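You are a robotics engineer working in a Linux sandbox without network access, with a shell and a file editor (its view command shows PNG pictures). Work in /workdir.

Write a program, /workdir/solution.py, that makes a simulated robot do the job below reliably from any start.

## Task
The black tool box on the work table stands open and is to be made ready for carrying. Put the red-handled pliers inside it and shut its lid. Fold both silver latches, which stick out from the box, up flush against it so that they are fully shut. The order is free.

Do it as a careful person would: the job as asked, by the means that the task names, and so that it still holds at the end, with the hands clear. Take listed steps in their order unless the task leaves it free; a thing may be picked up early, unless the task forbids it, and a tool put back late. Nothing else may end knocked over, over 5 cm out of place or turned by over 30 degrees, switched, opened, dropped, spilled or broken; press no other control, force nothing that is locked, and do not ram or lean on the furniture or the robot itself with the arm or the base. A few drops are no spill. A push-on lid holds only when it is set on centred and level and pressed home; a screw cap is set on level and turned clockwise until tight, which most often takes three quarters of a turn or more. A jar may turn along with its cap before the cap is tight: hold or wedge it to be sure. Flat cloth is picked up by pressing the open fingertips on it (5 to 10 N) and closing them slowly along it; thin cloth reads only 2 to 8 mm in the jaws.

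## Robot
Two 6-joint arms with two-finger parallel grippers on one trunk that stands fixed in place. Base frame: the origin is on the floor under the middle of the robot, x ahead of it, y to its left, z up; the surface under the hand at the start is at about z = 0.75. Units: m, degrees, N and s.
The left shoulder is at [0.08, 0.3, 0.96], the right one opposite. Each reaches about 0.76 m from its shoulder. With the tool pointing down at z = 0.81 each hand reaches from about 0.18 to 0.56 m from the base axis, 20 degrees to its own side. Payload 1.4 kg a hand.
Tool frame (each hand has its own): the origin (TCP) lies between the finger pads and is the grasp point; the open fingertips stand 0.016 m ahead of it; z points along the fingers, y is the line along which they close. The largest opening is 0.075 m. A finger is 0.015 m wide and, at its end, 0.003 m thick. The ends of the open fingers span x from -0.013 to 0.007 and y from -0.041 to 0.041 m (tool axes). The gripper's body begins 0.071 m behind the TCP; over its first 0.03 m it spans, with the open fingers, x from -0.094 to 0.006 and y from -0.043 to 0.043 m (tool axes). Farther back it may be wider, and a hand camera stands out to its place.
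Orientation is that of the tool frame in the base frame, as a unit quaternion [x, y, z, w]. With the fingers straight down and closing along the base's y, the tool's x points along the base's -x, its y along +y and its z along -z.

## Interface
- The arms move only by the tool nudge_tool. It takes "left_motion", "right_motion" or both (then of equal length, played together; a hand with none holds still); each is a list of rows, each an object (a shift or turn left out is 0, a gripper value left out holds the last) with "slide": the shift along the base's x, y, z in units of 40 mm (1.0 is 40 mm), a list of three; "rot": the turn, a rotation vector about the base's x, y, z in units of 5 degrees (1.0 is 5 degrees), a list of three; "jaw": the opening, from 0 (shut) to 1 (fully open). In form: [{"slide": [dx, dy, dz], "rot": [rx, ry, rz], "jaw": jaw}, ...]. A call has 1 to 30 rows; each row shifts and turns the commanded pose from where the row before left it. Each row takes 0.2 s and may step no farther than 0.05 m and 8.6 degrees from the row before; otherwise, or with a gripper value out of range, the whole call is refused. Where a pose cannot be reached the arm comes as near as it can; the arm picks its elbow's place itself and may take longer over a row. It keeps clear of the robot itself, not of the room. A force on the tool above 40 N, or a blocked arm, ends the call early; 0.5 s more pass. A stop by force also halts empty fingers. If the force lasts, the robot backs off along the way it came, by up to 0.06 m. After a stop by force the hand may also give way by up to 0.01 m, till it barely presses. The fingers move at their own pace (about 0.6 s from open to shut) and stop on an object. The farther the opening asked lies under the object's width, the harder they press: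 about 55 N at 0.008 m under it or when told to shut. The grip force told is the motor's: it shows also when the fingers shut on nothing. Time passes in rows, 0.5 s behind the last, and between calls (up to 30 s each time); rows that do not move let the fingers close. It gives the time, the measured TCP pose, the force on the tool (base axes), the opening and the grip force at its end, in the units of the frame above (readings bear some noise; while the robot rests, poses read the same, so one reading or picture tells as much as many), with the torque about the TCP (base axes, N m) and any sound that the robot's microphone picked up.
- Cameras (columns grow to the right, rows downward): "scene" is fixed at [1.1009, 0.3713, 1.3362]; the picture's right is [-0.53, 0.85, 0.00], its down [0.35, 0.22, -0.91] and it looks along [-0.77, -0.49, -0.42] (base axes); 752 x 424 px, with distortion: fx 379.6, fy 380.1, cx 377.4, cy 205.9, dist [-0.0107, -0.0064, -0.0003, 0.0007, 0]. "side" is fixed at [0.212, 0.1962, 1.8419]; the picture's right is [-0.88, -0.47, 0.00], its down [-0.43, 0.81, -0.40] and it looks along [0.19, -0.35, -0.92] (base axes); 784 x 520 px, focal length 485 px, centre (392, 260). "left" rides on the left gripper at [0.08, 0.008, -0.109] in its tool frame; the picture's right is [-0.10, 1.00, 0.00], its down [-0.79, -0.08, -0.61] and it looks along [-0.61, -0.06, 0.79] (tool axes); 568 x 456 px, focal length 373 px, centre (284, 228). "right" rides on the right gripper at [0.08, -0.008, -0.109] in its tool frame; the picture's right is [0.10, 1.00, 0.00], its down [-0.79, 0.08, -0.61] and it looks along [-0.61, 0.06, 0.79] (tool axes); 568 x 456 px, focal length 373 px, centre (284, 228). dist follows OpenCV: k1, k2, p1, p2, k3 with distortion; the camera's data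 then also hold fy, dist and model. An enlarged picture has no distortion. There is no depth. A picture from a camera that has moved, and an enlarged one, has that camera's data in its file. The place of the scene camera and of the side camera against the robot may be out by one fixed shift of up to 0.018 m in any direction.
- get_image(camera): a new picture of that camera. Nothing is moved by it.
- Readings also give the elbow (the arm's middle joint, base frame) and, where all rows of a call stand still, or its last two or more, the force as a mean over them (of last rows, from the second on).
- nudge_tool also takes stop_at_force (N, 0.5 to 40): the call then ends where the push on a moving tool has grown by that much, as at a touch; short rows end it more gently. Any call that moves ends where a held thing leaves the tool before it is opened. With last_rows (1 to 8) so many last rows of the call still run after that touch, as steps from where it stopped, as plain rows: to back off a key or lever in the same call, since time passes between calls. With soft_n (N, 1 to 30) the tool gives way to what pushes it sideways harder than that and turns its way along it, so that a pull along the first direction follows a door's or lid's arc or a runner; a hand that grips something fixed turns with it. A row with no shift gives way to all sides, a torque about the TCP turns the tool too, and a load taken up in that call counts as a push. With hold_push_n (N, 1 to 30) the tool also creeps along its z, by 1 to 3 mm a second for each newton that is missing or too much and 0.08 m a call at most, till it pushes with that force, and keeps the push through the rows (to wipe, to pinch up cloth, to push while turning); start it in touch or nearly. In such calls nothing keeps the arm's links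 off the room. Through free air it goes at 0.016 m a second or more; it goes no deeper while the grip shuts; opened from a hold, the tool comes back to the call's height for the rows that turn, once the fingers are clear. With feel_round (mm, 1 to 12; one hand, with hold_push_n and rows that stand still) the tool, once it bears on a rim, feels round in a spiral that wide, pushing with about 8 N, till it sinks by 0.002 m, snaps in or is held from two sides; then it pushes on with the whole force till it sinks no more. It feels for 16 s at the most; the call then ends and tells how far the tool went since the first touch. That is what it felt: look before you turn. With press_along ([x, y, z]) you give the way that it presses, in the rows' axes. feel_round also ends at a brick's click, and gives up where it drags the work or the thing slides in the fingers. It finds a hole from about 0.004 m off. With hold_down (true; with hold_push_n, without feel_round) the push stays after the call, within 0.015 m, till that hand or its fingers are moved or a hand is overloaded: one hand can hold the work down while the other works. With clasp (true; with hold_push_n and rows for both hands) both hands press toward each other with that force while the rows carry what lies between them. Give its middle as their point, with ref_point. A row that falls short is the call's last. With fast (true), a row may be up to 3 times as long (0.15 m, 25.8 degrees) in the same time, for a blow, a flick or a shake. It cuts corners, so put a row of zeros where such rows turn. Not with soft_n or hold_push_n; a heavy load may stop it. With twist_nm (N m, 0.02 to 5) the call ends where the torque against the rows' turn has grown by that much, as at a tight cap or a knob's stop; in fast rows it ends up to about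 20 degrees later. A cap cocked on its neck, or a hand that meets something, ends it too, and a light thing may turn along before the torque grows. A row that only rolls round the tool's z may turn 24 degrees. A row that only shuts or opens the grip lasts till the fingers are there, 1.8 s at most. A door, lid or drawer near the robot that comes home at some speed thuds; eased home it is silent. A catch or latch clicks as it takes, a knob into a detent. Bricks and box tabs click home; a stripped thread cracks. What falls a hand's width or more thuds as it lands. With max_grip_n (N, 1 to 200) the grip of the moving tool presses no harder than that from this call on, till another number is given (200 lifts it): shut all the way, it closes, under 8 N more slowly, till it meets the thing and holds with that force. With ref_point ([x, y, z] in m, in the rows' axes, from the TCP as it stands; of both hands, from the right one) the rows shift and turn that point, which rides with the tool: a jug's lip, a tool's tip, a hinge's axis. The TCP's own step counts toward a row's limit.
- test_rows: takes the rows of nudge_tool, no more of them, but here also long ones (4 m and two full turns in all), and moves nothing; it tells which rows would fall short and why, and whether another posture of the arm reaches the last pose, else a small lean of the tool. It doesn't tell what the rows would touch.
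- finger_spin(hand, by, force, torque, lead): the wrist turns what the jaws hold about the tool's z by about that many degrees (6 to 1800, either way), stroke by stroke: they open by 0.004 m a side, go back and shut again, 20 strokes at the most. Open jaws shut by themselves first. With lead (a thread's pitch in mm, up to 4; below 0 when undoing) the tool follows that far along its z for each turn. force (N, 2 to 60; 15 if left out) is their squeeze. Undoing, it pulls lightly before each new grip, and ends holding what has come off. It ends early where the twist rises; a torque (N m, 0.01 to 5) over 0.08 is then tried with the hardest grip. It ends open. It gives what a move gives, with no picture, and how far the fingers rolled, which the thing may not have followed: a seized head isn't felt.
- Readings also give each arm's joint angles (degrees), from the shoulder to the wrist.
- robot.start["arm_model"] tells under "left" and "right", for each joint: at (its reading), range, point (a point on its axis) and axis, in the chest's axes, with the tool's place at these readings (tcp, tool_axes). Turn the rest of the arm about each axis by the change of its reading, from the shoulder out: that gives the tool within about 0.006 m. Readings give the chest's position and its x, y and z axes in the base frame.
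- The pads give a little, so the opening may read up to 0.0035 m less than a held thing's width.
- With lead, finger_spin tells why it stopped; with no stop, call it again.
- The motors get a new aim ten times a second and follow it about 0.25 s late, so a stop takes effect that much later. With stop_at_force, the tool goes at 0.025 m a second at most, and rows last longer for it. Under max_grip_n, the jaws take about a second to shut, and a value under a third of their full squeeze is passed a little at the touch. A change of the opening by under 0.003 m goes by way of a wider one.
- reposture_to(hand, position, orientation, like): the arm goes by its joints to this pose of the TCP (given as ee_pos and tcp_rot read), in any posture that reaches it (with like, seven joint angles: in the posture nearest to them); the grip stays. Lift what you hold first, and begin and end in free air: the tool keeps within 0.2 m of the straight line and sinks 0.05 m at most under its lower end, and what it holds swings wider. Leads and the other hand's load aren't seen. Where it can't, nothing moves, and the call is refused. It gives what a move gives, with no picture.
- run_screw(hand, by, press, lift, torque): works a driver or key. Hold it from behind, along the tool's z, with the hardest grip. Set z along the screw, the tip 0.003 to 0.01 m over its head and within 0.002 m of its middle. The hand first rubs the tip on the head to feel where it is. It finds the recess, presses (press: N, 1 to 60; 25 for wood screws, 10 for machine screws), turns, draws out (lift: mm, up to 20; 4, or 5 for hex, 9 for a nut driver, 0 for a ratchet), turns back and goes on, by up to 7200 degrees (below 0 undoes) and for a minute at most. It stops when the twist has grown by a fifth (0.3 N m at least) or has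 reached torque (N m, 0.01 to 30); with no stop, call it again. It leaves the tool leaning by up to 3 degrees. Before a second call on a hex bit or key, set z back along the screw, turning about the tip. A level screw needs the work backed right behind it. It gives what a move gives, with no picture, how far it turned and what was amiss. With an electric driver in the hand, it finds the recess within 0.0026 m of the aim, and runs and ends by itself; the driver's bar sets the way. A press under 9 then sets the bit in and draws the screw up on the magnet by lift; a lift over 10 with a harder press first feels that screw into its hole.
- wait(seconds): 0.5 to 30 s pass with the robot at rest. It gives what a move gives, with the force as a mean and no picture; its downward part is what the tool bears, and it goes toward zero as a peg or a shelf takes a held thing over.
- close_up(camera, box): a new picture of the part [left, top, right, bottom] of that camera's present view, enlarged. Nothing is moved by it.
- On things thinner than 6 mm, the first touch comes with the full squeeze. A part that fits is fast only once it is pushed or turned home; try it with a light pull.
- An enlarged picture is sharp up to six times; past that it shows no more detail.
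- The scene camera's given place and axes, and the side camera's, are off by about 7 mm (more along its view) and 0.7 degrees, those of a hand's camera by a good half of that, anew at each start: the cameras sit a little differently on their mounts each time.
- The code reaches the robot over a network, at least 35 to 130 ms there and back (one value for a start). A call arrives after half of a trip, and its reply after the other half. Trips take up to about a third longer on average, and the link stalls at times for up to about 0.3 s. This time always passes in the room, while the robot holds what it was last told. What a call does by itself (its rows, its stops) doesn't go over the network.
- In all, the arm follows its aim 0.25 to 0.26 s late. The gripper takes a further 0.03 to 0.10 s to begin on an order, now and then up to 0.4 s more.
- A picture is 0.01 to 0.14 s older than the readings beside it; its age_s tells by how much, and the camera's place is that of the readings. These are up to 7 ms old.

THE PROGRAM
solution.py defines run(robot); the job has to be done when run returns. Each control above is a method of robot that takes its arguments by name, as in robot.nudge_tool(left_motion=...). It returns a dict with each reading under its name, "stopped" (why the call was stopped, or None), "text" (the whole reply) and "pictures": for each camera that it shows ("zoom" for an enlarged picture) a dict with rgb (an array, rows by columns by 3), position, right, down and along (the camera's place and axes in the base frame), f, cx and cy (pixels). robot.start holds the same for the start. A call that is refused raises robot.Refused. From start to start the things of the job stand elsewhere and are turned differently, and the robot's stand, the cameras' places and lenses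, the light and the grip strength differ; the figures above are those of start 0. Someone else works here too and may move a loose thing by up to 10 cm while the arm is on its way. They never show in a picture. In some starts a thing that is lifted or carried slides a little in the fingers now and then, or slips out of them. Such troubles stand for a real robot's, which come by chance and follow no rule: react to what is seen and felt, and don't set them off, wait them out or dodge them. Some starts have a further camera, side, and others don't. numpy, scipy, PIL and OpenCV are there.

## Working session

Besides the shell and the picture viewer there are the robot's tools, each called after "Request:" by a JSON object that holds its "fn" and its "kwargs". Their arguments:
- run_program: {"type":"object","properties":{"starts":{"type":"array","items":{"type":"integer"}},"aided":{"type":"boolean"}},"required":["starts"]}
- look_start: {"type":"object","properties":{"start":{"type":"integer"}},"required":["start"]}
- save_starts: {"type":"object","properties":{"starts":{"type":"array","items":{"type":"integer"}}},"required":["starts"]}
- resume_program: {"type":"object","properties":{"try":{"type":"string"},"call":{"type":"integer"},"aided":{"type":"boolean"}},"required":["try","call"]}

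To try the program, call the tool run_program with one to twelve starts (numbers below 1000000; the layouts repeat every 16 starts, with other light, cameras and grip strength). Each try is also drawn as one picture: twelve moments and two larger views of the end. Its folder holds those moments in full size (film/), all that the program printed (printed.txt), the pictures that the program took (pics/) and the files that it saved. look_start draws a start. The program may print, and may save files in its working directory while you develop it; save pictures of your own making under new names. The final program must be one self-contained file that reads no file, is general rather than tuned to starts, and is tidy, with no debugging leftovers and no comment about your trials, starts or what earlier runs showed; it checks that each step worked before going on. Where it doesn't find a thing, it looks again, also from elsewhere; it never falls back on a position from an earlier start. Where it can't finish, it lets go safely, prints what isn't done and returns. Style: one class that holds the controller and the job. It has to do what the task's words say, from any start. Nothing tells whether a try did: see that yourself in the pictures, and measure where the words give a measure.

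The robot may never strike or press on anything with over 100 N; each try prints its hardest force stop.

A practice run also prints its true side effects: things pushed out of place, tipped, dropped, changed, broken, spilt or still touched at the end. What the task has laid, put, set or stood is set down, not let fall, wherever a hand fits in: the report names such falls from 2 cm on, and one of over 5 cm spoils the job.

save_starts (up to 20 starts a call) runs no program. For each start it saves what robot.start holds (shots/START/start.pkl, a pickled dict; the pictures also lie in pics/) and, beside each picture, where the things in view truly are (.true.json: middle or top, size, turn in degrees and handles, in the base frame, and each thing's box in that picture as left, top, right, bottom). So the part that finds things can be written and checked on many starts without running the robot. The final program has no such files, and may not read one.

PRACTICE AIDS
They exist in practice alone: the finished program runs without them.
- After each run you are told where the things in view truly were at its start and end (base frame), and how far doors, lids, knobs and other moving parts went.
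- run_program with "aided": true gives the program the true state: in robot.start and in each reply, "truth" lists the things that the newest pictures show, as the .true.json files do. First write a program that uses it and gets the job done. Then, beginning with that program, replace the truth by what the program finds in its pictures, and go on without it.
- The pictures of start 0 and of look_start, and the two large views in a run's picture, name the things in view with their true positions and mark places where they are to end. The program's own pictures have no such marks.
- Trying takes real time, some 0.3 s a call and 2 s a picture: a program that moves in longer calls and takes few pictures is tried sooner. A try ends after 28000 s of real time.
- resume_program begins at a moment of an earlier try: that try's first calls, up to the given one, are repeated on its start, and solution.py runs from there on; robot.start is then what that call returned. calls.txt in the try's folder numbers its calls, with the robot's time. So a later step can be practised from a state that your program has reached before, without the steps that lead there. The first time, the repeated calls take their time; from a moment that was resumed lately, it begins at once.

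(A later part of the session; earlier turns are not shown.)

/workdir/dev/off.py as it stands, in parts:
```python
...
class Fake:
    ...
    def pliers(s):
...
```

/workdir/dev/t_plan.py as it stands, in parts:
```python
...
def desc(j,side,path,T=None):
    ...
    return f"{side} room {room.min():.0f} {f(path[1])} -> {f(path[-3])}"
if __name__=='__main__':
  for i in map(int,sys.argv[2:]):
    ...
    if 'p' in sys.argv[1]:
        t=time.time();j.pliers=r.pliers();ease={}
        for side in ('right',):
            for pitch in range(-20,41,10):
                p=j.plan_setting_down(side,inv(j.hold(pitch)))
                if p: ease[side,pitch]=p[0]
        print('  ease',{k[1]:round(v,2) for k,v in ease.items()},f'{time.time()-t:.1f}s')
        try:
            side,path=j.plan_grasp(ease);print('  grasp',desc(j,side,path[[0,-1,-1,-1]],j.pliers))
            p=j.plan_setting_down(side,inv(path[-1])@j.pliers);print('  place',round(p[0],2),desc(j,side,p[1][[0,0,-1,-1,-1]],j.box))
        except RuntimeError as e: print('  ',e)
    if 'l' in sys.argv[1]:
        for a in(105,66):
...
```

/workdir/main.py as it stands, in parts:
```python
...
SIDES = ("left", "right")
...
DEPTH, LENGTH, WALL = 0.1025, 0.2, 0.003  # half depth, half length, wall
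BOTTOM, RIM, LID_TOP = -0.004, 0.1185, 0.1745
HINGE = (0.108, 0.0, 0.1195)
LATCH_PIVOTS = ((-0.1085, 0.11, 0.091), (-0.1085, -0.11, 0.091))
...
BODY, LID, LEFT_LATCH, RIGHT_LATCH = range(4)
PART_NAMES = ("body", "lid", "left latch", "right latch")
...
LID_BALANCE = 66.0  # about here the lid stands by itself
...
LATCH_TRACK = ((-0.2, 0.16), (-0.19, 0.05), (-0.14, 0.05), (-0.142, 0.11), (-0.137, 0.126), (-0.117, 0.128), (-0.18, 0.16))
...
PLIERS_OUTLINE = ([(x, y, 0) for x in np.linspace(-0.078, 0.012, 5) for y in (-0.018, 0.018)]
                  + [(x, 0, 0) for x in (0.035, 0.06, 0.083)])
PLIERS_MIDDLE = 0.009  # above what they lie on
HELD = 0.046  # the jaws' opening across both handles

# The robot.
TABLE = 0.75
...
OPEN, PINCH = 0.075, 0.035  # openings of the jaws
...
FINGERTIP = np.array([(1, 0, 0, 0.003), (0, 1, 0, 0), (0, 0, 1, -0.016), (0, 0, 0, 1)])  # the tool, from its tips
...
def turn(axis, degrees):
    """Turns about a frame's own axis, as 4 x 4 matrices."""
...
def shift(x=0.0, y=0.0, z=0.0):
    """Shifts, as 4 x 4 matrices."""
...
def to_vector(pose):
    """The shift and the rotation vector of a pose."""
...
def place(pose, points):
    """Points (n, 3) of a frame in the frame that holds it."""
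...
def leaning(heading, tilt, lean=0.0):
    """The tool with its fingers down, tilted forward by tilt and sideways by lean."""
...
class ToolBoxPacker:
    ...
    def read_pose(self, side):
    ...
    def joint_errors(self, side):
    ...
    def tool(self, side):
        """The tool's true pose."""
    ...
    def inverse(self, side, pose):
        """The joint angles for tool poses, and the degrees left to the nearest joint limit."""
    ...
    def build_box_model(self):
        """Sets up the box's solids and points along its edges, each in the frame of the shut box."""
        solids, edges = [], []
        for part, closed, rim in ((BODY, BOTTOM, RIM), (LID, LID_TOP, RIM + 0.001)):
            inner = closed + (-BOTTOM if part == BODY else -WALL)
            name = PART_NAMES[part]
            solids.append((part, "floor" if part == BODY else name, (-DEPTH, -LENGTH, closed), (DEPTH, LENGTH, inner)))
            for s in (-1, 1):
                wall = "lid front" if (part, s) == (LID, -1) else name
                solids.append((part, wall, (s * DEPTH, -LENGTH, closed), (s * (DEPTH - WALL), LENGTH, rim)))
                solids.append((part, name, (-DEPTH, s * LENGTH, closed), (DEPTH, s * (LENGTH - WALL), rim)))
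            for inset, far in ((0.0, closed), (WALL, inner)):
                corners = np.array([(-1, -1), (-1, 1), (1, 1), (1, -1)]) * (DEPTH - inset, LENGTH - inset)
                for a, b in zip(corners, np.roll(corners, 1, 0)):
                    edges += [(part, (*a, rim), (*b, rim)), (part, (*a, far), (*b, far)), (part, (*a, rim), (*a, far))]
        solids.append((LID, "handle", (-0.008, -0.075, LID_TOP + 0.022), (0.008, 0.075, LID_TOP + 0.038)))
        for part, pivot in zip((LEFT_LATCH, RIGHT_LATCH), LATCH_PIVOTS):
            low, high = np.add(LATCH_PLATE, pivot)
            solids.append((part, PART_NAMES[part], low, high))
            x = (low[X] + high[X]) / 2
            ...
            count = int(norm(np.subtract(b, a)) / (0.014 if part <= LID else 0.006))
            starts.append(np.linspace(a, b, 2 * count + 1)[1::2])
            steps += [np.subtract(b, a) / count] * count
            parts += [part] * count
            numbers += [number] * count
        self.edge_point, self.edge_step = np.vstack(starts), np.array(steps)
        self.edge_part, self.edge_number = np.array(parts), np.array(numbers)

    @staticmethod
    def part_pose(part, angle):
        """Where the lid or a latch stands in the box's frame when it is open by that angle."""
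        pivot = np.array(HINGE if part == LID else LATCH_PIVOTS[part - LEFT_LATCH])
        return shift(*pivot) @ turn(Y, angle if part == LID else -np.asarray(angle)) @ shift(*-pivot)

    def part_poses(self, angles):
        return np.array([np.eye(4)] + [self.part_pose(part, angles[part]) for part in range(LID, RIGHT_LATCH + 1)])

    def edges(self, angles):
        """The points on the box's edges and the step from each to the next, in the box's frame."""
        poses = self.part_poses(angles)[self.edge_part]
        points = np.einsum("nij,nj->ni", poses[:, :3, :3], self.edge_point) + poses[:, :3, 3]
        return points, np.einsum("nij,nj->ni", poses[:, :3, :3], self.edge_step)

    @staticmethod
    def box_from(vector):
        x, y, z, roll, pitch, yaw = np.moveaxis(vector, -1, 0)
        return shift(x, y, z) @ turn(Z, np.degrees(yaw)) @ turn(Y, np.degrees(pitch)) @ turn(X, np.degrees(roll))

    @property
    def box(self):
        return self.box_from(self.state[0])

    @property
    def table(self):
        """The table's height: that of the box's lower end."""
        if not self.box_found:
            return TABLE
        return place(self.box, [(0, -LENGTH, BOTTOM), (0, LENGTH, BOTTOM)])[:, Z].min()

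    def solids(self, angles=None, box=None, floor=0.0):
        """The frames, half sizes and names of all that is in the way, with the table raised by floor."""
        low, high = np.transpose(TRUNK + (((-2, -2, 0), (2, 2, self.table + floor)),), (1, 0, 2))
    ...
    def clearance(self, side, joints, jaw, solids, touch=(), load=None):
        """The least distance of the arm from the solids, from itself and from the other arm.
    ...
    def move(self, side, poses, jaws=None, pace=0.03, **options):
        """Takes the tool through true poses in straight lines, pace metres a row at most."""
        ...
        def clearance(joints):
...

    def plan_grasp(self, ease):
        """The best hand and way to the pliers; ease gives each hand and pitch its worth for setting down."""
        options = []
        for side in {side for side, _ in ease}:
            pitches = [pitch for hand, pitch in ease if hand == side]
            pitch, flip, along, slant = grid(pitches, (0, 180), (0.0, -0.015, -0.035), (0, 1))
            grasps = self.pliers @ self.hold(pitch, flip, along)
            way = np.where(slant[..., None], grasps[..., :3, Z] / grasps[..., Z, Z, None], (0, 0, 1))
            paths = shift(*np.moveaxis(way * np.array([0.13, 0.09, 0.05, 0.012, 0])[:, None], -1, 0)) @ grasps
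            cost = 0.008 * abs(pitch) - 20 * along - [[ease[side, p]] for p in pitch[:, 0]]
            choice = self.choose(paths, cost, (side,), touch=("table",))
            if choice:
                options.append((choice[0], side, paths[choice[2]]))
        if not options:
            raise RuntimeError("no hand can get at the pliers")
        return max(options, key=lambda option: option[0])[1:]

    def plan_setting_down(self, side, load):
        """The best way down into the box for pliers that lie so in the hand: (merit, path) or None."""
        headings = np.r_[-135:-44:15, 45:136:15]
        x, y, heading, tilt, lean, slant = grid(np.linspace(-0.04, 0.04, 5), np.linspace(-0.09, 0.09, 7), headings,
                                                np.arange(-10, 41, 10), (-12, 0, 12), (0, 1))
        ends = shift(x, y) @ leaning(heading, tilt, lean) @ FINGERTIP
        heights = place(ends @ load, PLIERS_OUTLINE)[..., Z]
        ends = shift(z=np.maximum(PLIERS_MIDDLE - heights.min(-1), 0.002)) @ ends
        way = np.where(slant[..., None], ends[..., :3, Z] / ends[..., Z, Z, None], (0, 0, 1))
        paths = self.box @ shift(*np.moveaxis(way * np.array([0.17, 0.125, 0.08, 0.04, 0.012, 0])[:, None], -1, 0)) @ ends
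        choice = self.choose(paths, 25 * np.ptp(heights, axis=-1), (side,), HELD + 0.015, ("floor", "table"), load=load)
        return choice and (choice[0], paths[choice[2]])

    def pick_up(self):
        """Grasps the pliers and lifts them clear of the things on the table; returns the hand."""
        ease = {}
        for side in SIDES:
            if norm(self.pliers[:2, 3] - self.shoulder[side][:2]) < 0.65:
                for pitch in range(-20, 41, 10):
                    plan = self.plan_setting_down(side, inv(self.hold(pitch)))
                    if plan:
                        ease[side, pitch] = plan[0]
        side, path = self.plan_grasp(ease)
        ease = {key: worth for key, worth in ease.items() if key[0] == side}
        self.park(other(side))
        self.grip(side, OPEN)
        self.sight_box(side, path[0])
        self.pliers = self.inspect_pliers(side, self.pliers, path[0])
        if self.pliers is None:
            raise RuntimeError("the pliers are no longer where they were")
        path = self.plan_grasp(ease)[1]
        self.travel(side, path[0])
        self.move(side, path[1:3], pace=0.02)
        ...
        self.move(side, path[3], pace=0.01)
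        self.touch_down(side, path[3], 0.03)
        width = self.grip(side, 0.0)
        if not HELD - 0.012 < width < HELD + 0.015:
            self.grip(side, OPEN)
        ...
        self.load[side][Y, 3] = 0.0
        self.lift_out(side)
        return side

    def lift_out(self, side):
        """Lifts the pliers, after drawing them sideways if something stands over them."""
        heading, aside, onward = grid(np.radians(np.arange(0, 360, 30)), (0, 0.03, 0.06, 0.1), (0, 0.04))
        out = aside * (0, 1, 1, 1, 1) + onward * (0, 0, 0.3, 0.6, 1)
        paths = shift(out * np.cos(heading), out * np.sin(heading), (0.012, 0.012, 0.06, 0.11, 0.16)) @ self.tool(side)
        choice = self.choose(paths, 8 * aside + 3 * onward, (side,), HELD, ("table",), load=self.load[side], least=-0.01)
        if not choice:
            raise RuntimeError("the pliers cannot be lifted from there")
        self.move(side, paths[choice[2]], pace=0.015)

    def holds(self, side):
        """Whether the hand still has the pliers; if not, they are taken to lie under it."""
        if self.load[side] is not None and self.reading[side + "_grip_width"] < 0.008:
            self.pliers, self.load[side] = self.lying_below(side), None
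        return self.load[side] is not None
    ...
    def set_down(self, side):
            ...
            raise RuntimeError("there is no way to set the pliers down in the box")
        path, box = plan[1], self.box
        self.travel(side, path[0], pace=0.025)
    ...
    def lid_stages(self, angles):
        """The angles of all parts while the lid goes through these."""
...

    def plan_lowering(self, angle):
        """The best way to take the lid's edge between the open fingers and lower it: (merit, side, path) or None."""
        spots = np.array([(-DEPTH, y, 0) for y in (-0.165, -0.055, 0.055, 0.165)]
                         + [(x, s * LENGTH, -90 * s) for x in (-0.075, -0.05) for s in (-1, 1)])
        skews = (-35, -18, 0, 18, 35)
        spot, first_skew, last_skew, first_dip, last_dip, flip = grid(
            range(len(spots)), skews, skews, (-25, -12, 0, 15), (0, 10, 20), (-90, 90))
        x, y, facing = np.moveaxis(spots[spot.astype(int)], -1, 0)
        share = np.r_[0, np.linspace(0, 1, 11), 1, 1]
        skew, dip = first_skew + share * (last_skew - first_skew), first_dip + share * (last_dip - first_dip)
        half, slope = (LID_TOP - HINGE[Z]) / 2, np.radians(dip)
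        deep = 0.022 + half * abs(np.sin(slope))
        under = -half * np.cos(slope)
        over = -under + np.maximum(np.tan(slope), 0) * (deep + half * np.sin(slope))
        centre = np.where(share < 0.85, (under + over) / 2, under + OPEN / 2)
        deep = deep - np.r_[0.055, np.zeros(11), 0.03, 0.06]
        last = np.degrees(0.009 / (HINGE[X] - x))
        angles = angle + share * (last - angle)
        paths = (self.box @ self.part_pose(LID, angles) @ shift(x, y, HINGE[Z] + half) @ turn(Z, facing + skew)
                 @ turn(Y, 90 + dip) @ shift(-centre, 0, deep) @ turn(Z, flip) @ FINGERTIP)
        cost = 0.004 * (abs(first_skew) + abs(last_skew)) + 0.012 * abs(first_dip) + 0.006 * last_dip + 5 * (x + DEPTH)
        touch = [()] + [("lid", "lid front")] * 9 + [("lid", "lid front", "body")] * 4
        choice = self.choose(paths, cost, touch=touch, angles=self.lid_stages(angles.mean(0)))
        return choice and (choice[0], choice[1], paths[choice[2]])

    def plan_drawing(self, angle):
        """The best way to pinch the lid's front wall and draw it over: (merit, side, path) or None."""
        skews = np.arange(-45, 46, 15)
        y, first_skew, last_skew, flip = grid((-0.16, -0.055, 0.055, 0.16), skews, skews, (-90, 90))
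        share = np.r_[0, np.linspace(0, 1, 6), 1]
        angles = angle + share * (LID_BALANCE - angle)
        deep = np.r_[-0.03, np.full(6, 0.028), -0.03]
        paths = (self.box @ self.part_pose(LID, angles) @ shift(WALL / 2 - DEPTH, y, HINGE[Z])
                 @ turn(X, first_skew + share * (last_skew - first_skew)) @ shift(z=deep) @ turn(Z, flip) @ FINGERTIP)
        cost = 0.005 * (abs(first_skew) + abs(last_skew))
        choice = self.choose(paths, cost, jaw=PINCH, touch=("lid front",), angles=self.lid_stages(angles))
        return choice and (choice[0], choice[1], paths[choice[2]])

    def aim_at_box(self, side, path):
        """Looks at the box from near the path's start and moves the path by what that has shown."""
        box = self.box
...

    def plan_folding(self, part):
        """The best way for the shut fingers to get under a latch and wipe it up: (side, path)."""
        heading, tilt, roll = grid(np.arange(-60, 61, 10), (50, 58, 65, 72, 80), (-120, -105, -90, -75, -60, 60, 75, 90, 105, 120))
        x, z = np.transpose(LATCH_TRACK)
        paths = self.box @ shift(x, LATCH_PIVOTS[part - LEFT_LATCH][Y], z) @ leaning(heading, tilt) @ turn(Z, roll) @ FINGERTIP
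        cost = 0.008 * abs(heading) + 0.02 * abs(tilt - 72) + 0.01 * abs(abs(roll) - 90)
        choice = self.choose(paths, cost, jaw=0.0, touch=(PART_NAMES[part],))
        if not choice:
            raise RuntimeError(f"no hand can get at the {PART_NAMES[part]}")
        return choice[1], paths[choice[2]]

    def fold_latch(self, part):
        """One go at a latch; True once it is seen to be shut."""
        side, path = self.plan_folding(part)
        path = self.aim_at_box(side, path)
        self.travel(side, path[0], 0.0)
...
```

```bash
cd /workdir; cat > dev/ed.py <<'E'
import re
def method(s,name,new):
    """replace method `name` (with decorators) by text new"""
    m=re.search(r'(    @\w+\n)*    def '+name+r'\(.*?(?=\n    @|\n    def |\n    # ---|\n\ndef )',s,re.S)
    assert m,name
    return s[:m.start()]+(new.strip('\n')+'\n' if new else '')+s[m.end()+(0 if new else 1):]
def rep(s,a,b):
    assert s.count(a)==1,(s.count(a),a)
    return s.replace(a,b)
def load(): return open('/workdir/main.py').read()
def save(s): open('/workdir/main.py','w').write(s)
E
cd dev; python - <<'E'
from ed import *
s=load()
s=method(s,'choose','''
    def search(self, build, bounds, sides=SIDES, jaw=OPEN, touch=(), angles=None, load=None, least=0.004):
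        """Seeks the tool path with the most joint room and clearance for its cost: (merit, side, path) or None.

        build turns columns of values within bounds into paths and their costs.
        touch (as a list) and angles may differ from one pose of the paths to the next.
        """
        low, high = np.transpose(bounds)
        plans = []
        for side in sides:
            values = self.rng.uniform(low, high, (15000, len(low)))
            for spread in (0.14, 0.08, 0.05, 0.03, 0.015, 0):
                paths, cost = build(*values.T[..., None])
                joints, room = self.inverse(side, paths)
                outward = np.degrees(joints[..., 0].mean(1)) * (1 if side == "left" else -1)
                room = np.min([room.min(1), 60 - outward, 55 - np.degrees(abs(np.diff(joints, axis=1)).max((1, 2)))], 0)
                kept = np.argsort(-np.minimum(room, 6), kind="stable")[:1200]
                kept = kept[room[kept] > -10]
                if not len(kept):
                    break
                values, paths, cost, joints, room = values[kept], paths[kept], cost[kept, 0], joints[kept], room[kept]
                gap = np.min([self.clearance(side, joints[:, k], jaw, self.solids(None if angles is None else angles[k]),
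                                             touch[k] if isinstance(touch, list) else touch, load)
                              for k in range(paths.shape[1])], 0)
                merit = (np.minimum(room, 14) / 14 - 0.3 * np.maximum(5 - room, 0) - cost
                         + 75 * np.minimum(gap, 0.02) - 200 * np.maximum(least + 0.002 - gap, 0))
                order = np.argsort(-merit)
                plans += [(merit[i], side, paths[i]) for i in order[(room[order] > 4) & (gap[order] > least)][:1]]
                best = values[order[:16]]
                scatter = spread * (high - low) * self.rng.normal(size=(400, len(low))) * self.rng.uniform(0.3, 1.3, (400, 1))
                values = np.vstack([best, np.clip(np.resize(best, scatter.shape) + scatter, low, high)])
        return max(plans, key=lambda plan: plan[0], default=None)
''')
s=method(s,'hold','''
    @staticmethod
    def hold(pitch, flip=0.0, along=0.0, lean=0.0):
        """The tool in the pliers' frame, across both handles, with its fingertips level with their underside."""
        lift = 0.01 * abs(np.sin(np.radians(pitch))) + OPEN / 2 * abs(np.sin(np.radians(lean))) - PLIERS_MIDDLE
        return shift(along, 0, lift) @ leaning(flip, pitch, lean) @ FINGERTIP

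    def plan_grasp(self, ease):
        """The best hand and way down to the pliers; ease gives each hand's merit in setting down, by PITCHES."""
        def build(pitch, flip, along, lean, slant_x, slant_y):
            heights = np.array([0.13, 0.09, 0.05, 0.012, 0])
            slanted = heights * (heights > 0.02)
            paths = (self.pliers @ shift(0, 0, heights) @ turn(Z, 180 * (flip > 0))
                     @ shift(slant_x * slanted, slant_y * np.maximum(heights - 0.03, 0)) @ turn(Z, 180 * (flip > 0))
                     @ self.hold(pitch, 180 * (flip > 0), along, lean))
            cost = 0.012 * abs(pitch) + 25 * abs(along) + 0.12 * abs(lean) + 0.5 * np.hypot(slant_x, slant_y)
            return paths, cost - np.interp(pitch, PITCHES, ease[side])

        plans = []
        for side in ease:
            bounds = ((PITCHES[0], PITCHES[-1]), (-1, 1), (-0.06, 0.005), (-8, 8), (-0.8, 0.8), (-0.6, 0.6))
            plans.append(self.search(build, bounds, (side,), touch=("table",)))
        if not any(plans):
            raise RuntimeError("no hand can get at the pliers")
        return max(filter(None, plans), key=lambda plan: plan[0])[1:]
''')
i=s.rindex("    def plan_grasp"); s=s[:i]+method(s[i:],'plan_grasp','')
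s=method(s,'plan_setting_down','''
    def plan_setting_down(self, side, load):
        """The best way down into the box for pliers that lie so in the hand: (merit, side, path) or None."""
        way = (self.box[:2, 3] - self.shoulder[side][:2]) @ self.box[:2, :2]
        outward = turn(Z, np.degrees(np.arctan2(way[Y], way[X])))
        heights = np.array([0.17, 0.13, 0.09, 0.05, 0.012, 0])

        def build(x, y, roll, tilt, lean, slant_x, slant_y, rearing):
            end = outward @ leaning(0, tilt, lean) @ turn(Z, roll)
            outline = place(end @ FINGERTIP @ load, PLIERS_OUTLINE)[..., Z]
            tips = place(end, [(0, -HELD / 2, 0), (0, HELD / 2, 0)])[..., Z]
            lift = np.maximum(PLIERS_MIDDLE - outline.min(-1), 0.002 - tips.min(-1))
            reared = outward @ turn(Y, -rearing * (heights / heights[0]) ** 2) @ inv(outward) @ end
            paths = self.box @ shift(x + slant_x * heights, y + slant_y * heights, lift + heights) @ reared @ FINGERTIP
            fall = lift + outline.mean(-1) - PLIERS_MIDDLE
            return paths, 25 * fall + 100 * np.maximum(fall - 0.014, 0) + 0.3 * np.hypot(slant_x, slant_y) + 0.005 * rearing

        bounds = ((-0.06, 0.06), (-0.14, 0.14), (-115, 115), (-10, 50), (-30, 30), (-0.7, 0.7), (-0.9, 0.9), (0, 30))
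        return self.search(build, bounds, (side,), HELD + 0.012, ("floor", "table"), load=load)
''')
s=rep(s,'''        ease = {}
        for side in SIDES:
            if norm(self.pliers[:2, 3] - self.shoulder[side][:2]) < 0.65:
                for pitch in range(-20, 41, 10):
                    plan = self.plan_setting_down(side, inv(self.hold(pitch)))
                    if plan:
                        ease[side, pitch] = plan[0]
        side, path = self.plan_grasp(ease)
        ease = {key: worth for key, worth in ease.items() if key[0] == side}
''','''        ease = {side: [(self.plan_setting_down(side, inv(self.hold(pitch))) or [-10])[0] for pitch in PITCHES]
                for side in SIDES if norm(self.pliers[:2, 3] - self.shoulder[side][:2]) < 0.6}
        side, path = self.plan_grasp(ease)
        ease = {side: ease[side]}
''')
s=rep(s,"HELD = 0.046  # the jaws' opening across both handles\n","HELD = 0.046  # the jaws' opening across both handles\nPITCHES = (-30, -15, 0, 15, 30)  # of the tool along the pliers\n")
s=method(s,'lift_out','''
    def lift_out(self, side):
        """Lifts the pliers, after drawing them sideways if something stands over them."""
        def build(x, y, slant_x, slant_y):
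            heights, drawn = np.array([0.012, 0.012, 0.05, 0.1, 0.16]), np.array([0, 1, 1, 1, 1])
            paths = shift(x * drawn + slant_x * heights, y * drawn + slant_y * heights, heights) @ self.tool(side)
            return paths, 10 * np.hypot(x, y) + 0.5 * np.hypot(slant_x, slant_y)

        bounds = ((-0.1, 0.1), (-0.1, 0.1), (-0.6, 0.6), (-0.6, 0.6))
        plan = self.search(build, bounds, (side,), HELD, ("table",), load=self.load[side], least=-0.01)
        if not plan:
            raise RuntimeError("the pliers cannot be lifted from there")
        self.move(side, plan[2], pace=0.015)
''')
s=rep(s,"path, box = plan[1], self.box","path, box = plan[2], self.box")
s=method(s,'plan_lowering','''
    def plan_lowering(self, angle):
        """The best way to take the lid's edge between the open fingers and lower it: (merit, side, path) or None."""
        spots = np.array([(-0.055, LENGTH, -90), (-0.075, LENGTH, -90)] + [(-DEPTH, y, 0) for y in (0.165, 0.055, -0.055, -0.165)]
                         + [(-0.075, -LENGTH, 90), (-0.055, -LENGTH, 90)])
        share, half = np.r_[0, np.linspace(0, 1, 11), 1, 1], (LID_TOP - HINGE[Z]) / 2

        def build(spot, first_skew, last_skew, first_dip, last_dip, flip):
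            x, y, facing = np.moveaxis(spots[spot.astype(int)], -1, 0)
            skew, dip = first_skew + share * (last_skew - first_skew), first_dip + share * (last_dip - first_dip)
            slope = np.radians(dip)
            deep = 0.022 + half * abs(np.sin(slope))
            under = -half * np.cos(slope)
            over = np.maximum(np.tan(slope), 0) * (deep + half * np.sin(slope)) - under
            centre = np.where(share < 0.85, (under + over) / 2, under + OPEN / 2)
            angles = angle + share * (np.degrees(0.009 / (HINGE[X] - x)) - angle)
            paths = (self.box @ self.part_pose(LID, angles) @ shift(x, y, HINGE[Z] + half) @ turn(Z, facing + skew)
                     @ turn(Y, 90 + dip) @ shift(-centre, 0, deep - np.r_[0.055, np.zeros(11), 0.03, 0.06])
                     @ turn(Z, 90 * np.sign(flip)) @ FINGERTIP)
            return paths, 0.006 * (abs(first_skew) + abs(last_skew)) + 0.015 * (abs(first_dip) + last_dip) + 5 * (x + DEPTH)

        bounds = ((0, len(spots) - 0.01), (-35, 35), (-35, 35), (-25, 15), (0, 20), (-1, 1))
        touch = [()] + [("lid", "lid side")] * 9 + [("lid", "lid side", "body")] * 4
        return self.search(build, bounds, touch=touch, angles=self.lid_stages(angle + share * (3 - angle)))
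''')
s=method(s,'plan_drawing','''
    def plan_drawing(self, angle):
        """The best way to pinch a side wall of the lid and draw it over: (merit, side, path) or None."""
        share = np.r_[0, np.linspace(0, 1, 6), 1]
        angles = angle + share * (LID_BALANCE - angle)

        def build(end, x, first_dip, last_dip, flip):
            paths = (self.box @ self.part_pose(LID, angles) @ shift(x, np.sign(end) * (LENGTH - WALL / 2), HINGE[Z])
                     @ turn(Y, first_dip + share * (last_dip - first_dip)) @ shift(z=np.r_[-0.025, np.full(6, 0.026), -0.025])
                     @ turn(Z, 180 * (flip > 0)) @ FINGERTIP)
            return paths, 0.01 * abs(first_dip) + 0.015 * abs(last_dip - first_dip) + 8 * (x + DEPTH)

        bounds = ((-1, 1), (-0.075, -0.01), (-30, 30), (-30, 40), (-1, 1))
        return self.search(build, bounds, jaw=PINCH, touch=("lid side",), angles=self.lid_stages(angles))
''')
s=rep(s,'''                wall = "lid front" if (part, s) == (LID, -1) else name
                solids.append((part, wall, (s * DEPTH, -LENGTH, closed), (s * (DEPTH - WALL), LENGTH, rim)))
                solids.append((part, name, (-DEPTH, s * LENGTH, closed), (DEPTH, s * (LENGTH - WALL), rim)))
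''','''                solids.append((part, name, (s * DEPTH, -LENGTH, closed), (s * (DEPTH - WALL), LENGTH, rim)))
                solids.append((part, "lid side" if part == LID else name,
                               (-DEPTH, s * LENGTH, closed), (DEPTH, s * (LENGTH - WALL), rim)))
''')
s=method(s,'plan_folding','''
    def plan_folding(self, part):
        """The best hand and way for the shut fingers to get under a latch and wipe it up."""
        x, z = np.transpose(LATCH_TRACK)
        track = self.box @ shift(x, LATCH_PIVOTS[part - LEFT_LATCH][Y], z)

        def build(heading, tilt, roll):
            cost = 0.012 * abs(heading) + 0.025 * abs(tilt - 72) + 0.012 * abs(abs(roll) - 90)
            return track @ leaning(heading, tilt) @ turn(Z, roll) @ FINGERTIP, cost

        plan = self.search(build, ((-60, 60), (48, 85), (-125, 125)), jaw=0.0, touch=(PART_NAMES[part],))
        if not plan:
            raise RuntimeError(f"no hand can get at the {PART_NAMES[part]}")
        return plan[1:]
''')
save(s)
t=open('t_plan.py').read()
a=t.index("        t=time.time();j.pliers");b=t.index("    if 'l' in")
t=t[:a]+'''        t=time.time();j.pliers=r.pliers()
        ease={'right':[(j.plan_setting_down('right',inv(j.hold(p))) or [-10])[0] for p in PITCHES]}
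        print('  ease',np.array(ease['right']),f'{time.time()-t:.1f}s',j.pliers[:2,3],np.degrees(np.arctan2(j.pliers[1,0],j.pliers[0,0])).round())
        try:
            side,path=j.plan_grasp(ease);print('  grasp',desc(j,side,path[[0,0,-1,-1,-1]],j.pliers),gap(j,side,path,OPEN,('table',)))
            load=inv(path[-1])@j.pliers
            p=j.plan_setting_down(side,load);print('  place',round(p[0],2),desc(j,side,p[2][[0,0,-1,-1,-1]],j.box),np.degrees(j.inverse(side,p[2][-1])[0]).round(),'fall',round((inv(j.box)@p[2][-1]@load)[2,3]-0.009,3),gap(j,side,p[2],HELD+.012,('table','floor'),load))
        except (RuntimeError,TypeError) as e: print('  ',e)
'''+t[b:]
t=t.replace("if __name__","def gap(j,side,path,jaw,touch,load=None): return 'gap %.3f'%j.clearance(side,j.inverse(side,path)[0],jaw,j.solids(),touch,load).min()\nif __name__")
open('t_plan.py','w').write(t)
E
export OMP_NUM_THREADS=1 OPENBLAS_NUM_THREADS=1; python t_plan.py lc 0 1 2 4 6 7 15 > /tmp/a.txt & python t_plan.py p 0 1 2 3 4 5 6 7 8 9 10 11 12 13 14 15; wait; cat /tmp/a.txt
```

```text
start 0 [ 0.587 -0.036 -0.785]
  ease [0.549 1.271 2.143 2.304 2.397] 12.8s [ 0.256 -0.135] -123.0
  grasp right room 29 [-0.001 -0.001  0.122] z[ 0.05 -0.   -1.  ] -> [ 0.     0.    -0.008] z[ 0.05 -0.   -1.  ] gap 0.019
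  place 2.02 right room 15 [ 0.023 -0.106  0.181] z[ 0.39  0.39 -0.83] -> [ 0.032 -0.025  0.011] z[ 0.34  0.23 -0.91] [ 30.  70.  43.  47.  15. -41.] fall 0.01 gap 0.022
start 1 [ 0.587  0.034 -0.785]
  ease [0.743 1.157 0.487 2.103 2.365] 12.3s [ 0.256 -0.139] -113.0
  grasp right room 34 [-0.01   0.001  0.124] z[-0.26 -0.01 -0.97] -> [-0.014 -0.    -0.006] z[-0.26 -0.01 -0.97] gap 0.020
  place 2.15 right room 17 [ 0.016 -0.03   0.181] z[ 0.23  0.78 -0.58] -> [ 0.021 -0.022  0.011] z[ 0.15  0.42 -0.9 ] [ 33.  69.  44.  38.   3. -39.] fall 0.007 gap 0.020
start 2 [ 0.622  0.07  -0.785]
  ease [ 0.589  1.073 -0.446  1.033  1.892] 11.0s [ 0.338 -0.152] -129.0
  grasp right room 30 [0.    0.    0.126] z[-0.5  -0.   -0.87] -> [-0.001 -0.    -0.004] z[-0.5  -0.   -0.87] gap 0.050
  place 2.1 right room 14 [0.027 0.001 0.186] z[ 0.32  0.85 -0.42] -> [0.028 0.006 0.016] z[ 0.28  0.67 -0.69] [ 35.  75.  42.  16.   9. -33.] fall 0.01 gap 0.021
start 3 [ 0.587 -0.036 -0.785]
  ease [0.55  1.271 2.118 2.304 2.408] 12.0s [ 0.31  -0.251] -173.0
  grasp right room 33 [ 0.    -0.     0.121] z[-0.03  0.   -1.  ] -> [-0.     0.    -0.009] z[-0.03  0.   -1.  ] gap 0.023
  place 2.22 right room 18 [ 0.026 -0.095  0.176] z[ 0.17  0.35 -0.92] -> [ 0.019 -0.057  0.006] z[ 0.11  0.16 -0.98] [ 27.  68.  46.  54.   2. -50.] fall 0.006 gap 0.020
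start 4 [ 0.658  0.034 -0.785]
  ease [ 0.608  1.289  0.64  -0.811  1.139] 12.0s [ 0.288 -0.131] -174.0
  grasp right room 18 [-0.004 -0.004  0.123] z[ 0.21  0.   -0.98] -> [ 0.001  0.    -0.007] z[ 0.21  0.   -0.98] gap 0.021
  place 1.36 right room 14 [-0.002 -0.064  0.183] z[ 0.08  0.69 -0.72] -> [-0.011 -0.049  0.013] z[ 0.02  0.45 -0.89] [ 23.  69.  50.  34. -10. 104.] fall 0.01 gap 0.010
start 5 [ 0.622  0.07  -0.785]
  ease [ 0.589  1.073 -0.473  1.033  1.898] 12.3s [ 0.297 -0.149] 14.0
  grasp right room 17 [-0.002 -0.     0.123] z[-0.22  0.   -0.98] -> [-0.     0.    -0.007] z[-0.22  0.   -0.98] gap 0.020
  place 1.18 right room 14 [-0.007 -0.069  0.186] z[ 0.1   0.47 -0.88] -> [-0.004 -0.056  0.016] z[ 0.07  0.34 -0.94] [ 28.  67.  49.  41.  -3. 104.] fall 0.014 gap 0.007
start 6 [0.591 0.139 0.   ]
  ease [1.598 1.943 1.247 0.314 1.334] 11.4s [ 0.468 -0.275] 111.0
  grasp right room 22 [-0.003 -0.005  0.124] z[-0.26 -0.   -0.97] -> [ 0.    -0.    -0.006] z[-0.26 -0.   -0.97] gap 0.053
  place 1.81 right room 12 [ 0.014 -0.063  0.187] z[ 0.67  0.47 -0.57] -> [ 0.052 -0.034  0.017] z[ 0.57  0.38 -0.72] [ 31.  79.  40.  18.  -4. 106.] fall 0.013 gap 0.019
start 7 [ 0.552  0.07  -0.785]
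  ease [0.321 0.965 0.51  2.109 2.405] 11.4s [ 0.226 -0.215] -155.0
  grasp right room 16 [-0.003  0.001  0.125] z[ 0.35 -0.   -0.94] -> [-0.    -0.    -0.005] z[ 0.35 -0.   -0.94] gap 0.020
  place 1.09 right room 14 [-0.007 -0.058  0.187] z[ 0.05  0.58 -0.81] -> [-0.008 -0.046  0.017] z[ 0.03  0.46 -0.89] [ 32.  50.  86.  14.  -5. 104.] fall 0.012 gap 0.007
start 8 [ 0.658  0.034 -0.785]
  ease [ 0.607  1.288  0.64  -0.826  1.127] 11.7s [ 0.395 -0.199] -108.0
  grasp right room 22 [0.004 0.004 0.122] z[ 0.09  0.   -1.  ] -> [ 0.    -0.    -0.008] z[ 0.09  0.   -1.  ] gap 0.021
  place 0.8 right room 10 [ 0.01  -0.052  0.186] z[ 0.21  0.74 -0.64] -> [-0.    -0.031  0.016] z[ 0.12  0.44 -0.89] [ 24.  73.  41.  37.  -3. 108.] fall 0.015 gap 0.008
start 9 [ 0.622  0.07  -0.785]
  ease [ 0.589  1.073 -0.494  1.033  1.898] 11.7s [ 0.398 -0.194] -128.0
  grasp right room 43 [ 0.002 -0.002  0.126] z[-0.5   0.   -0.87] -> [ 0.    -0.    -0.004] z[-0.5   0.   -0.87] gap 0.050
  place 1.99 right room 15 [-0.025  0.012  0.187] z[-0.1   0.95 -0.31] -> [-0.022  0.003  0.017] z[-0.14  0.73 -0.67] [ 28.  75.  43.  16. -21.  24.] fall 0.012 gap 0.020
start 10 [ 0.587  0.034 -0.785]
  ease [0.742 1.158 0.663 2.103 2.365] 11.9s [ 0.304 -0.112] -103.0
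  grasp right room 33 [ 0.001 -0.     0.126] z[-0.5  -0.   -0.87] -> [ 0.    -0.    -0.004] z[-0.5  -0.   -0.87] gap 0.034
  place 2.36 right room 16 [-0.004 -0.019  0.179] z[ 0.06  0.59 -0.81] -> [ 0.    -0.006  0.009] z[ 0.05  0.55 -0.83] [30. 66. 53. 26. -6. 11.] fall 0.004 gap 0.021
start 11 [ 0.552  0.07  -0.785]
  ease [0.321 0.915 0.643 2.155 2.405] 11.5s [ 0.239 -0.08 ] 3.0
  grasp right room 27 [-0.025 -0.023  0.126] z[-0.19  0.08 -0.98] -> [ 0.    -0.    -0.004] z[-0.19  0.08 -0.98] gap 0.006
  place 0.98 right room 20 [ 0.011 -0.072  0.191] z[ 0.03  0.48 -0.87] -> [-0.003 -0.04   0.021] z[ 0.    0.25 -0.97] [31. 66. 48. 50. -4. 81.] fall 0.016 gap 0.006
start 12 [0.591 0.139 0.   ]
  ease [1.695 1.853 1.289 0.581 1.335] 11.6s [ 0.529 -0.234] 90.0
  grasp right room 16 [0.    0.006 0.124] z[ 0.27 -0.   -0.96] -> [-0.    -0.    -0.006] z[ 0.27 -0.   -0.96] gap 0.052
  place 1.73 right room 11 [ 0.04  -0.052  0.186] z[ 0.71  0.54 -0.45] -> [ 0.04  -0.045  0.016] z[ 0.51  0.37 -0.78] [ 30.  77.  39.  24.  -5. 104.] fall 0.012 gap 0.018
start 13 [ 0.587  0.034 -0.785]
  ease [0.743 1.157 0.48  2.092 2.373] 11.7s [ 0.246 -0.134] -128.0
  grasp right room 25 [ 0.01  -0.005  0.122] z[ 0.14  0.   -0.99] -> [ 0.    -0.    -0.008] z[ 0.14  0.   -0.99] gap 0.016
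  place 1.25 right room 14 [-0.007 -0.09   0.176] z[ 0.03  0.39 -0.92] -> [-0.012 -0.083  0.006] z[-0.04  0.11 -0.99] [ 26.  63.  57.  54.  -5. 104.] fall 0.004 gap 0.006
start 14 [ 0.587 -0.036 -0.785]
  ease [0.705 1.27  2.118 2.251 2.435] 11.9s [ 0.269 -0.322] 12.0
  grasp right room 24 [-0.    -0.003  0.123] z[-0.17  0.   -0.98] -> [-0.     0.    -0.007] z[-0.17  0.   -0.98] gap 0.020
  place 1.34 right room 14 [-0.008 -0.08   0.185] z[ 0.16  0.45 -0.88] -> [-0.006 -0.07   0.015] z[ 0.06  0.16 -0.99] [ 20.  52.  75.  41.  -2. 104.] fall 0.013 gap 0.010
start 15 [ 0.622 -0.001 -0.785]
  ease [0.892 1.348 1.1   1.612 2.271] 12.0s [ 0.298 -0.111] -75.0
  grasp right room 40 [-0.002  0.001  0.126] z[-0.5  -0.   -0.87] -> [ 0.    -0.    -0.004] z[-0.5  -0.   -0.87] gap 0.045
  place 2.27 right room 14 [-0.021 -0.023  0.181] z[ 0.06  0.61 -0.79] -> [-0.009  0.001  0.011] z[ 0.05  0.58 -0.81] [26. 71. 44. 29. -9.  6.] fall 0.006 gap 0.022
start 0 [ 0.587 -0.036 -0.785]
  lower 105 (np.float64(1.86), 'right room 14 [ 0.182 -0.178  0.289] z[-0.  1.  0.] -> [-0.054 -0.173  0.155] z[ 0.52  0.77 -0.36]') 4.2s
  lower 66 (np.float64(2.09), 'right room 14 [ 0.056 -0.156  0.304] z[ 0.38  0.38 -0.84] -> [-0.071 -0.16   0.158] z[ 0.94  0.18 -0.28]') 5.1s
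  draw None
  latch 3 left room 14 [-0.19 -0.11  0.05] z[ 0.91  0.   -0.42] -> [-0.19 -0.11  0.05] z[ 0.91  0.   -0.42]
  latch 2 left room 34 [-0.19  0.11  0.05] z[ 0.95 -0.01 -0.31] -> [-0.19  0.11  0.05] z[ 0.95 -0.01 -0.31]
start 1 [ 0.587  0.034 -0.785]
  lower 105 (np.float64(2.06), 'right room 14 [ 0.182 -0.178  0.289] z[0. 1. 0.] -> [-0.061 -0.175  0.161] z[ 0.42  0.89 -0.19]') 4.3s
  lower 66 (np.float64(2.06), 'right room 14 [ 0.059 -0.178  0.298] z[-0.    1.    0.01] -> [-0.061 -0.175  0.161] z[ 0.42  0.89 -0.19]') 6.6s
  draw (np.float64(1.04), 'left room 15 [ 0.176 -0.198  0.273] z[ 0.98  0.   -0.19] -> [ 0.088 -0.198  0.279] z[ 0.99 -0.    0.11]')
  latch 3 left room 14 [-0.19 -0.11  0.05] z[ 0.9  -0.04 -0.42] -> [-0.19 -0.11  0.05] z[ 0.9  -0.04 -0.42]
  latch 2 left room 33 [-0.19  0.11  0.05] z[ 0.95 -0.   -0.31] -> [-0.19  0.11  0.05] z[ 0.95 -0.   -0.31]
start 2 [ 0.622  0.07  -0.785]
  lower 105 (np.float64(2.17), 'right room 14 [ 0.182 -0.178  0.289] z[-0.    1.    0.01] -> [-0.074 -0.17   0.16 ] z[-0.02  0.98 -0.22]') 4.7s
  lower 66 (np.float64(2.17), 'right room 14 [ 0.059 -0.178  0.298] z[-0.  1.  0.] -> [-0.073 -0.17   0.16 ] z[-0.02  0.98 -0.22]') 6.5s
  draw (np.float64(1.05), 'left room 14 [ 0.176 -0.199  0.272] z[ 0.98  0.   -0.19] -> [ 0.088 -0.199  0.279] z[0.99 0.   0.1 ]')
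  latch 3 left room 14 [-0.19 -0.11  0.05] z[ 0.94 -0.11 -0.32] -> [-0.19 -0.11  0.05] z[ 0.94 -0.11 -0.32]
  latch 2 left room 30 [-0.19  0.11  0.05] z[ 0.95 -0.   -0.31] -> [-0.19  0.11  0.05] z[ 0.95 -0.   -0.31]
start 4 [ 0.658  0.034 -0.785]
  lower 105 (np.float64(2.18), 'right room 14 [ 0.182 -0.178  0.289] z[-0.    1.   -0.01] -> [-0.073 -0.171  0.161] z[-0.02  0.98 -0.2 ]') 4.7s
  lower 66 (np.float64(2.18), 'right room 15 [ 0.059 -0.178  0.298] z[-0.  1. -0.] -> [-0.074 -0.171  0.161] z[-0.02  0.98 -0.21]') 4.4s
  draw (np.float64(-0.71), 'left room 5 [ 0.172 -0.198  0.265] z[0.99 0.   0.15] -> [ 0.093 -0.198  0.263] z[ 0.99 -0.    0.11]')
  latch 3 left room 14 [-0.19 -0.11  0.05] z[ 0.94 -0.01 -0.33] -> [-0.19 -0.11  0.05] z[ 0.94 -0.01 -0.33]
  latch 2 left room 35 [-0.19  0.11  0.05] z[ 0.95  0.   -0.31] -> [-0.19  0.11  0.05] z[ 0.95  0.   -0.31]
start 6 [0.591 0.139 0.   ]
  lower 105 None 0.7s
  lower 66 (np.float64(2.07), 'right room 14 [ 0.063 -0.176  0.294] z[ 0.19  0.97 -0.16] -> [-0.068 -0.177  0.165] z[ 0.2   0.98 -0.06]') 6.7s
  draw (np.float64(1.16), 'left room 18 [0.175 0.198 0.269] z[ 0.95 -0.   -0.3 ] -> [0.088 0.199 0.278] z[ 1.   -0.    0.08]')
  latch 3 right room 29 [-0.19 -0.11  0.05] z[ 0.95  0.   -0.32] -> [-0.19 -0.11  0.05] z[ 0.95  0.   -0.32]
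  latch 2 right room 29 [-0.19  0.11  0.05] z[ 0.91  0.26 -0.33] -> [-0.19  0.11  0.05] z[ 0.91  0.26 -0.33]
start 7 [ 0.552  0.07  -0.785]
  lower 105 (np.float64(2.08), 'right room 15 [ 0.182 -0.178  0.289] z[ 0.  1. -0.] -> [-0.062 -0.175  0.161] z[ 0.39  0.91 -0.18]') 3.8s
  lower 66 (np.float64(2.09), 'right room 14 [ 0.059 -0.178  0.298] z[0. 1. 0.] -> [-0.063 -0.174  0.161] z[ 0.33  0.92 -0.19]') 7.2s
  draw (np.float64(1.2), 'left room 14 [ 0.174 -0.198  0.266] z[ 0.9   0.   -0.43] -> [ 0.088 -0.198  0.278] z[ 1.   -0.    0.05]')
  latch 3 left room 21 [-0.19 -0.11  0.05] z[ 0.88 -0.36 -0.3 ] -> [-0.19 -0.11  0.05] z[ 0.88 -0.36 -0.3 ]
  latch 2 left room 28 [-0.19  0.11  0.05] z[ 0.95  0.   -0.31] -> [-0.19  0.11  0.05] z[ 0.95  0.   -0.31]
start 15 [ 0.622 -0.001 -0.785]
  lower 105 (np.float64(2.07), 'right room 14 [ 0.182 -0.178  0.289] z[ 0.  1. -0.] -> [-0.082 -0.171  0.161] z[-0.29  0.94 -0.21]') 4.3s
  lower 66 (np.float64(2.12), 'right room 14 [ 0.056 -0.155  0.305] z[ 0.37  0.44 -0.82] -> [-0.083 -0.152  0.165] z[ 0.82  0.57 -0.04]') 4.2s
  draw (np.float64(-0.46), 'left room 5 [ 0.172 -0.198  0.268] z[0.99 0.   0.16] -> [ 0.092 -0.199  0.266] z[ 0.99 -0.    0.12]')
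  latch 3 left room 14 [-0.19 -0.11  0.05] z[ 0.92 -0.01 -0.39] -> [-0.19 -0.11  0.05] z[ 0.92 -0.01 -0.39]
  latch 2 left room 38 [-0.19  0.11  0.05] z[ 0.95 -0.01 -0.31] -> [-0.19  0.11  0.05] z[ 0.95 -0.01 -0.31]
```

```bash
cd /workdir; cat > dev/log.py <<'E'


# ---- development logging
import pickle, time, traceback
NO_SIDE = @NOSIDE@
_log = open('log.txt', 'w')
def L(*a): print(*a, file=_log, flush=True)
np.set_printoptions(suppress=True, precision=3, linewidth=200)
class Dev(ToolBoxPacker):
    shots = []; depth = 0; truth = {}
    def note(self, r):
        for x in r.get('truth', []): self.truth[x['name'] if 'top' not in x else 'floor'] = x
    def tr(self):
        t = self.truth
        if not t: return ''
        return f"lid {t['tool box lid']['now']} L {t['left catch']['now']} R {t['right catch']['now']} box {t['tool box']['centre']} pl {t.get('pliers',{}).get('centre')} {t.get('pliers',{}).get('yaw')} tilt {t.get('pliers',{}).get('tilt')}"
    def play(self, side, rows, **o):
        aim = self.aim[side]
        try: super().play(side, rows, **o)
        finally:
            r = self.reading; self.note(r); d = to_vector(inv(shift(*aim[:3, 3])) @ self.read_pose(side) @ inv(inv(shift(*aim[:3, 3])) @ aim))
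            tip = (inv(self.box) @ self.tool(side) @ inv(FINGERTIP))[:3, 3]
            extra = [l for l in r['text'].split('\n') if 'heard' in l or 'reach' in l]
            L('  ' * self.depth + f"{side[0]} t{r['time_s']} n{len(rows)} tip {tip} err {np.round(d[:3]*1000)} {np.round(np.degrees(d[3:]),1)} trim {np.round(self.trim[side]*1000)} F {r[side+'_force']} w {r[side+'_grip_width']}", r['stopped'] or '', extra or '', '|', self.tr())
    def take_picture(self, camera):
        p = super().take_picture(camera)
        keep = {k: getattr(self, k) for k in ('state', 'covariance', 'angles', 'box_found', 'pliers', 'load', 'jaw', 'last_look')}
        keep['reading'] = {k: v for k, v in self.reading.items() if k != 'pictures'}
        self.shots.append(pickle.dumps((camera, {k: v for k, v in p.items() if k not in ('rgb', 'light')}, cv2.imencode('.png', p['rgb'])[1], keep, self.truth)))
        L('  ' * self.depth + f'picture #{len(self.shots)-1} {camera}')
        return p
    def observe(self, picture, anywhere=False):
        f = super().observe(picture, anywhere)
        L('  ' * self.depth + f"observe {picture['name']} {anywhere}", f and f"q {f['fitted'].sum()/f['expected'].sum():.2f} n {f['expected'].round()} ang {f['angles'].round(1)}", 'box', self.state[0, :3], np.degrees(self.state[0, 3:]).round(1), np.degrees(self.joint_errors(picture['name'])).round(1) if picture['name'] in SIDES else '')
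        return f
    def spot_pliers(self, picture, near=None):
        m = super().spot_pliers(picture, near)
        L('  ' * self.depth + f"spot {picture['name']} score {m[0]:.2f} shown {m[1]:.2f} at {m[2][:3,3]} {np.degrees(np.arctan2(m[2][1,0],m[2][0,0])):.1f}")
        return m
    def measure_angle(self, part, pictures):
        m = super().measure_angle(part, pictures)
        L('  ' * self.depth + f"angle {PART_NAMES[part]} {m[0]} {m[1].round().astype(int).tolist()}")
        return m
    def search(self, *a, **k):
        p = super().search(*a, **k)
        L('  ' * self.depth + 'search', p and (round(float(p[0]), 2), p[1], np.degrees(self.inverse(p[1], p[2][[0, -1]])[0]).round().tolist()))
        return p
def _wrap(name):
    inner = getattr(ToolBoxPacker, name)
    def outer(self, *a, **k):
        L('  ' * self.depth + name, [x for x in a if isinstance(x, (str, int))]); self.depth += 1
        try: return inner(self, *a, **k)
        except RuntimeError as e: L('  ' * self.depth + '!!', e); raise
        finally: self.depth -= 1
    setattr(Dev, name, outer)
for _n in 'travel back_off settle touch_down find_box sight_box find_pliers inspect_pliers pick_up lift_out set_down let_go stow_pliers shut_lid fold_latch check_part recover'.split():
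    if hasattr(ToolBoxPacker, _n): _wrap(_n)
def run(robot):
    if NO_SIDE: robot.start['pictures'].pop('side', None)
    j = Dev(robot); j.note(robot.start)
    try: j.run()
    except Exception: L(traceback.format_exc()); print(traceback.format_exc()[-600:])
    pickle.dump(({k: v for k, v in robot.start.items()}, j.shots), open('shots.pkl', 'wb'))
    print('t', j.reading['time_s'], 'cpu', round(time.process_time()))
E
cat > mk.sh <<'E'
#!/bin/bash
# mk.sh [True|False|expr]  -> dev solution
cd /workdir; (cat main.py; sed "s/@NOSIDE@/${1:-False}/" dev/log.py) > solution.py; python -m pyflakes main.py 2>/dev/null; python -c "import ast;ast.parse(open('solution.py').read())"
E
chmod +x mk.sh; ./mk.sh
```

```text
(no output)
```

Request:
{"fn": "run_program", "kwargs": {"starts": [1], "aided": true}}

```text
start 1: the program ran to its end; ended at 1487 s after 485 calls; force stops 0; side effects: none; picture: runs/007_start1/film.png
truly, at the start (base frame, m): pliers middle [0.251, -0.137, 0.758], turned -113.0 degrees; tool box top [0.587, 0.034, 0.76], turned -135.0 degrees; tool box lid middle [0.707, -0.095, 0.975], turned to 105.0 degrees (shut 0.0, open 105.0); left catch middle [0.572, 0.201, 0.841], turned to 100.0 degrees (shut 0.0, open 100.0); right catch middle [0.417, 0.045, 0.835], turned to 100.0 degrees (shut 0.0, open 100.0); screw middle [0.502, -0.256, 0.821], turned -135.0 degrees; chair seat middle [0.502, -0.527, 0.79], turned -135.0 degrees; screw middle [0.678, -0.227, 0.769], turned 156.0 degrees; screw middle [0.684, -0.224, 0.766], turned -90.0 degrees; screw middle [0.696, -0.232, 0.771], turned -19.0 degrees; screw middle [0.705, -0.241, 0.77], turned -131.0 degrees; tool box middle [0.585, 0.033, 0.82], turned -135.0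 degrees; washer middle [0.703, -0.216, 0.763], turned -75.0 degrees; screw middle [0.708, -0.216, 0.767], turned 75.0 degrees; screw middle [0.714, -0.235, 0.771], turned -158.0 degrees; screw middle [0.723, -0.26, 0.769], turned 87.0 degrees
truly, at the end (base frame, m): pliers middle [0.188, -0.185, 0.758], turned -52.0 degrees; tool box top [0.587, 0.034, 0.76], turned -135.0 degrees; tool box lid middle [0.707, -0.095, 0.975], turned to 105.0 degrees (shut 0.0, open 105.0); left catch middle [0.572, 0.201, 0.841], turned to 100.0 degrees (shut 0.0, open 100.0); right catch middle [0.417, 0.045, 0.835], turned to 100.0 degrees (shut 0.0, open 100.0); chair seat middle [0.502, -0.527, 0.79], turned -135.0 degrees; flat screwdriver middle [0.301, -0.714, 0.764], turned -39.0 degrees; screw middle [0.502, -0.256, 0.821], turned -135.0 degrees; screw middle [0.587, -0.351, 0.821], turned -135.0 degrees; tension knob middle [0.124, -0.815, 0.846], turned to 720.0 degrees (shut 0.0, open 2160.0); gas lift column middle [0.185, -0.869, 1.078], slid to 0.1 (shut 0.0, open 0.1)
truly, parts that move: tool box lid turns from 0 (shut) to 105 (open) degrees: 105 at the start, 105 to 105 on the way, 105 at the end; left catch turns from 0 (shut) to 100 (open) degrees: 100 at the start, 100 to 100 on the way, 100 at the end; right catch turns from 0 (shut) to 100 (open) degrees: 100 at the start, 100 to 100 on the way, 100 at the end; tension knob turns from 0 (shut) to 2160 (open) degrees: 720 at the start, 720 to 720 on the way, 720 at the end; gas lift column slides from 0 (shut) to 100 (open) mm: 100 at the start, 100 to 100 on the way, 100 at the end; rocking housing turns from 0 (shut) to 12 (open) degrees: -0 at the start, -0 to -0 on the way, -0 at the end
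Trying again: the pliers are no longer where they were.
Trying again: the pliers were not found.
Trying again: the pliers were not found.
Trying again: the pliers were not found.
Trying again: right hand: no place to look from.
Trying again: the pliers were not found.
Trying again: the pliers were not found.
Trying again: the pliers were not found.
not done
t 1486.5 cpu 485
```

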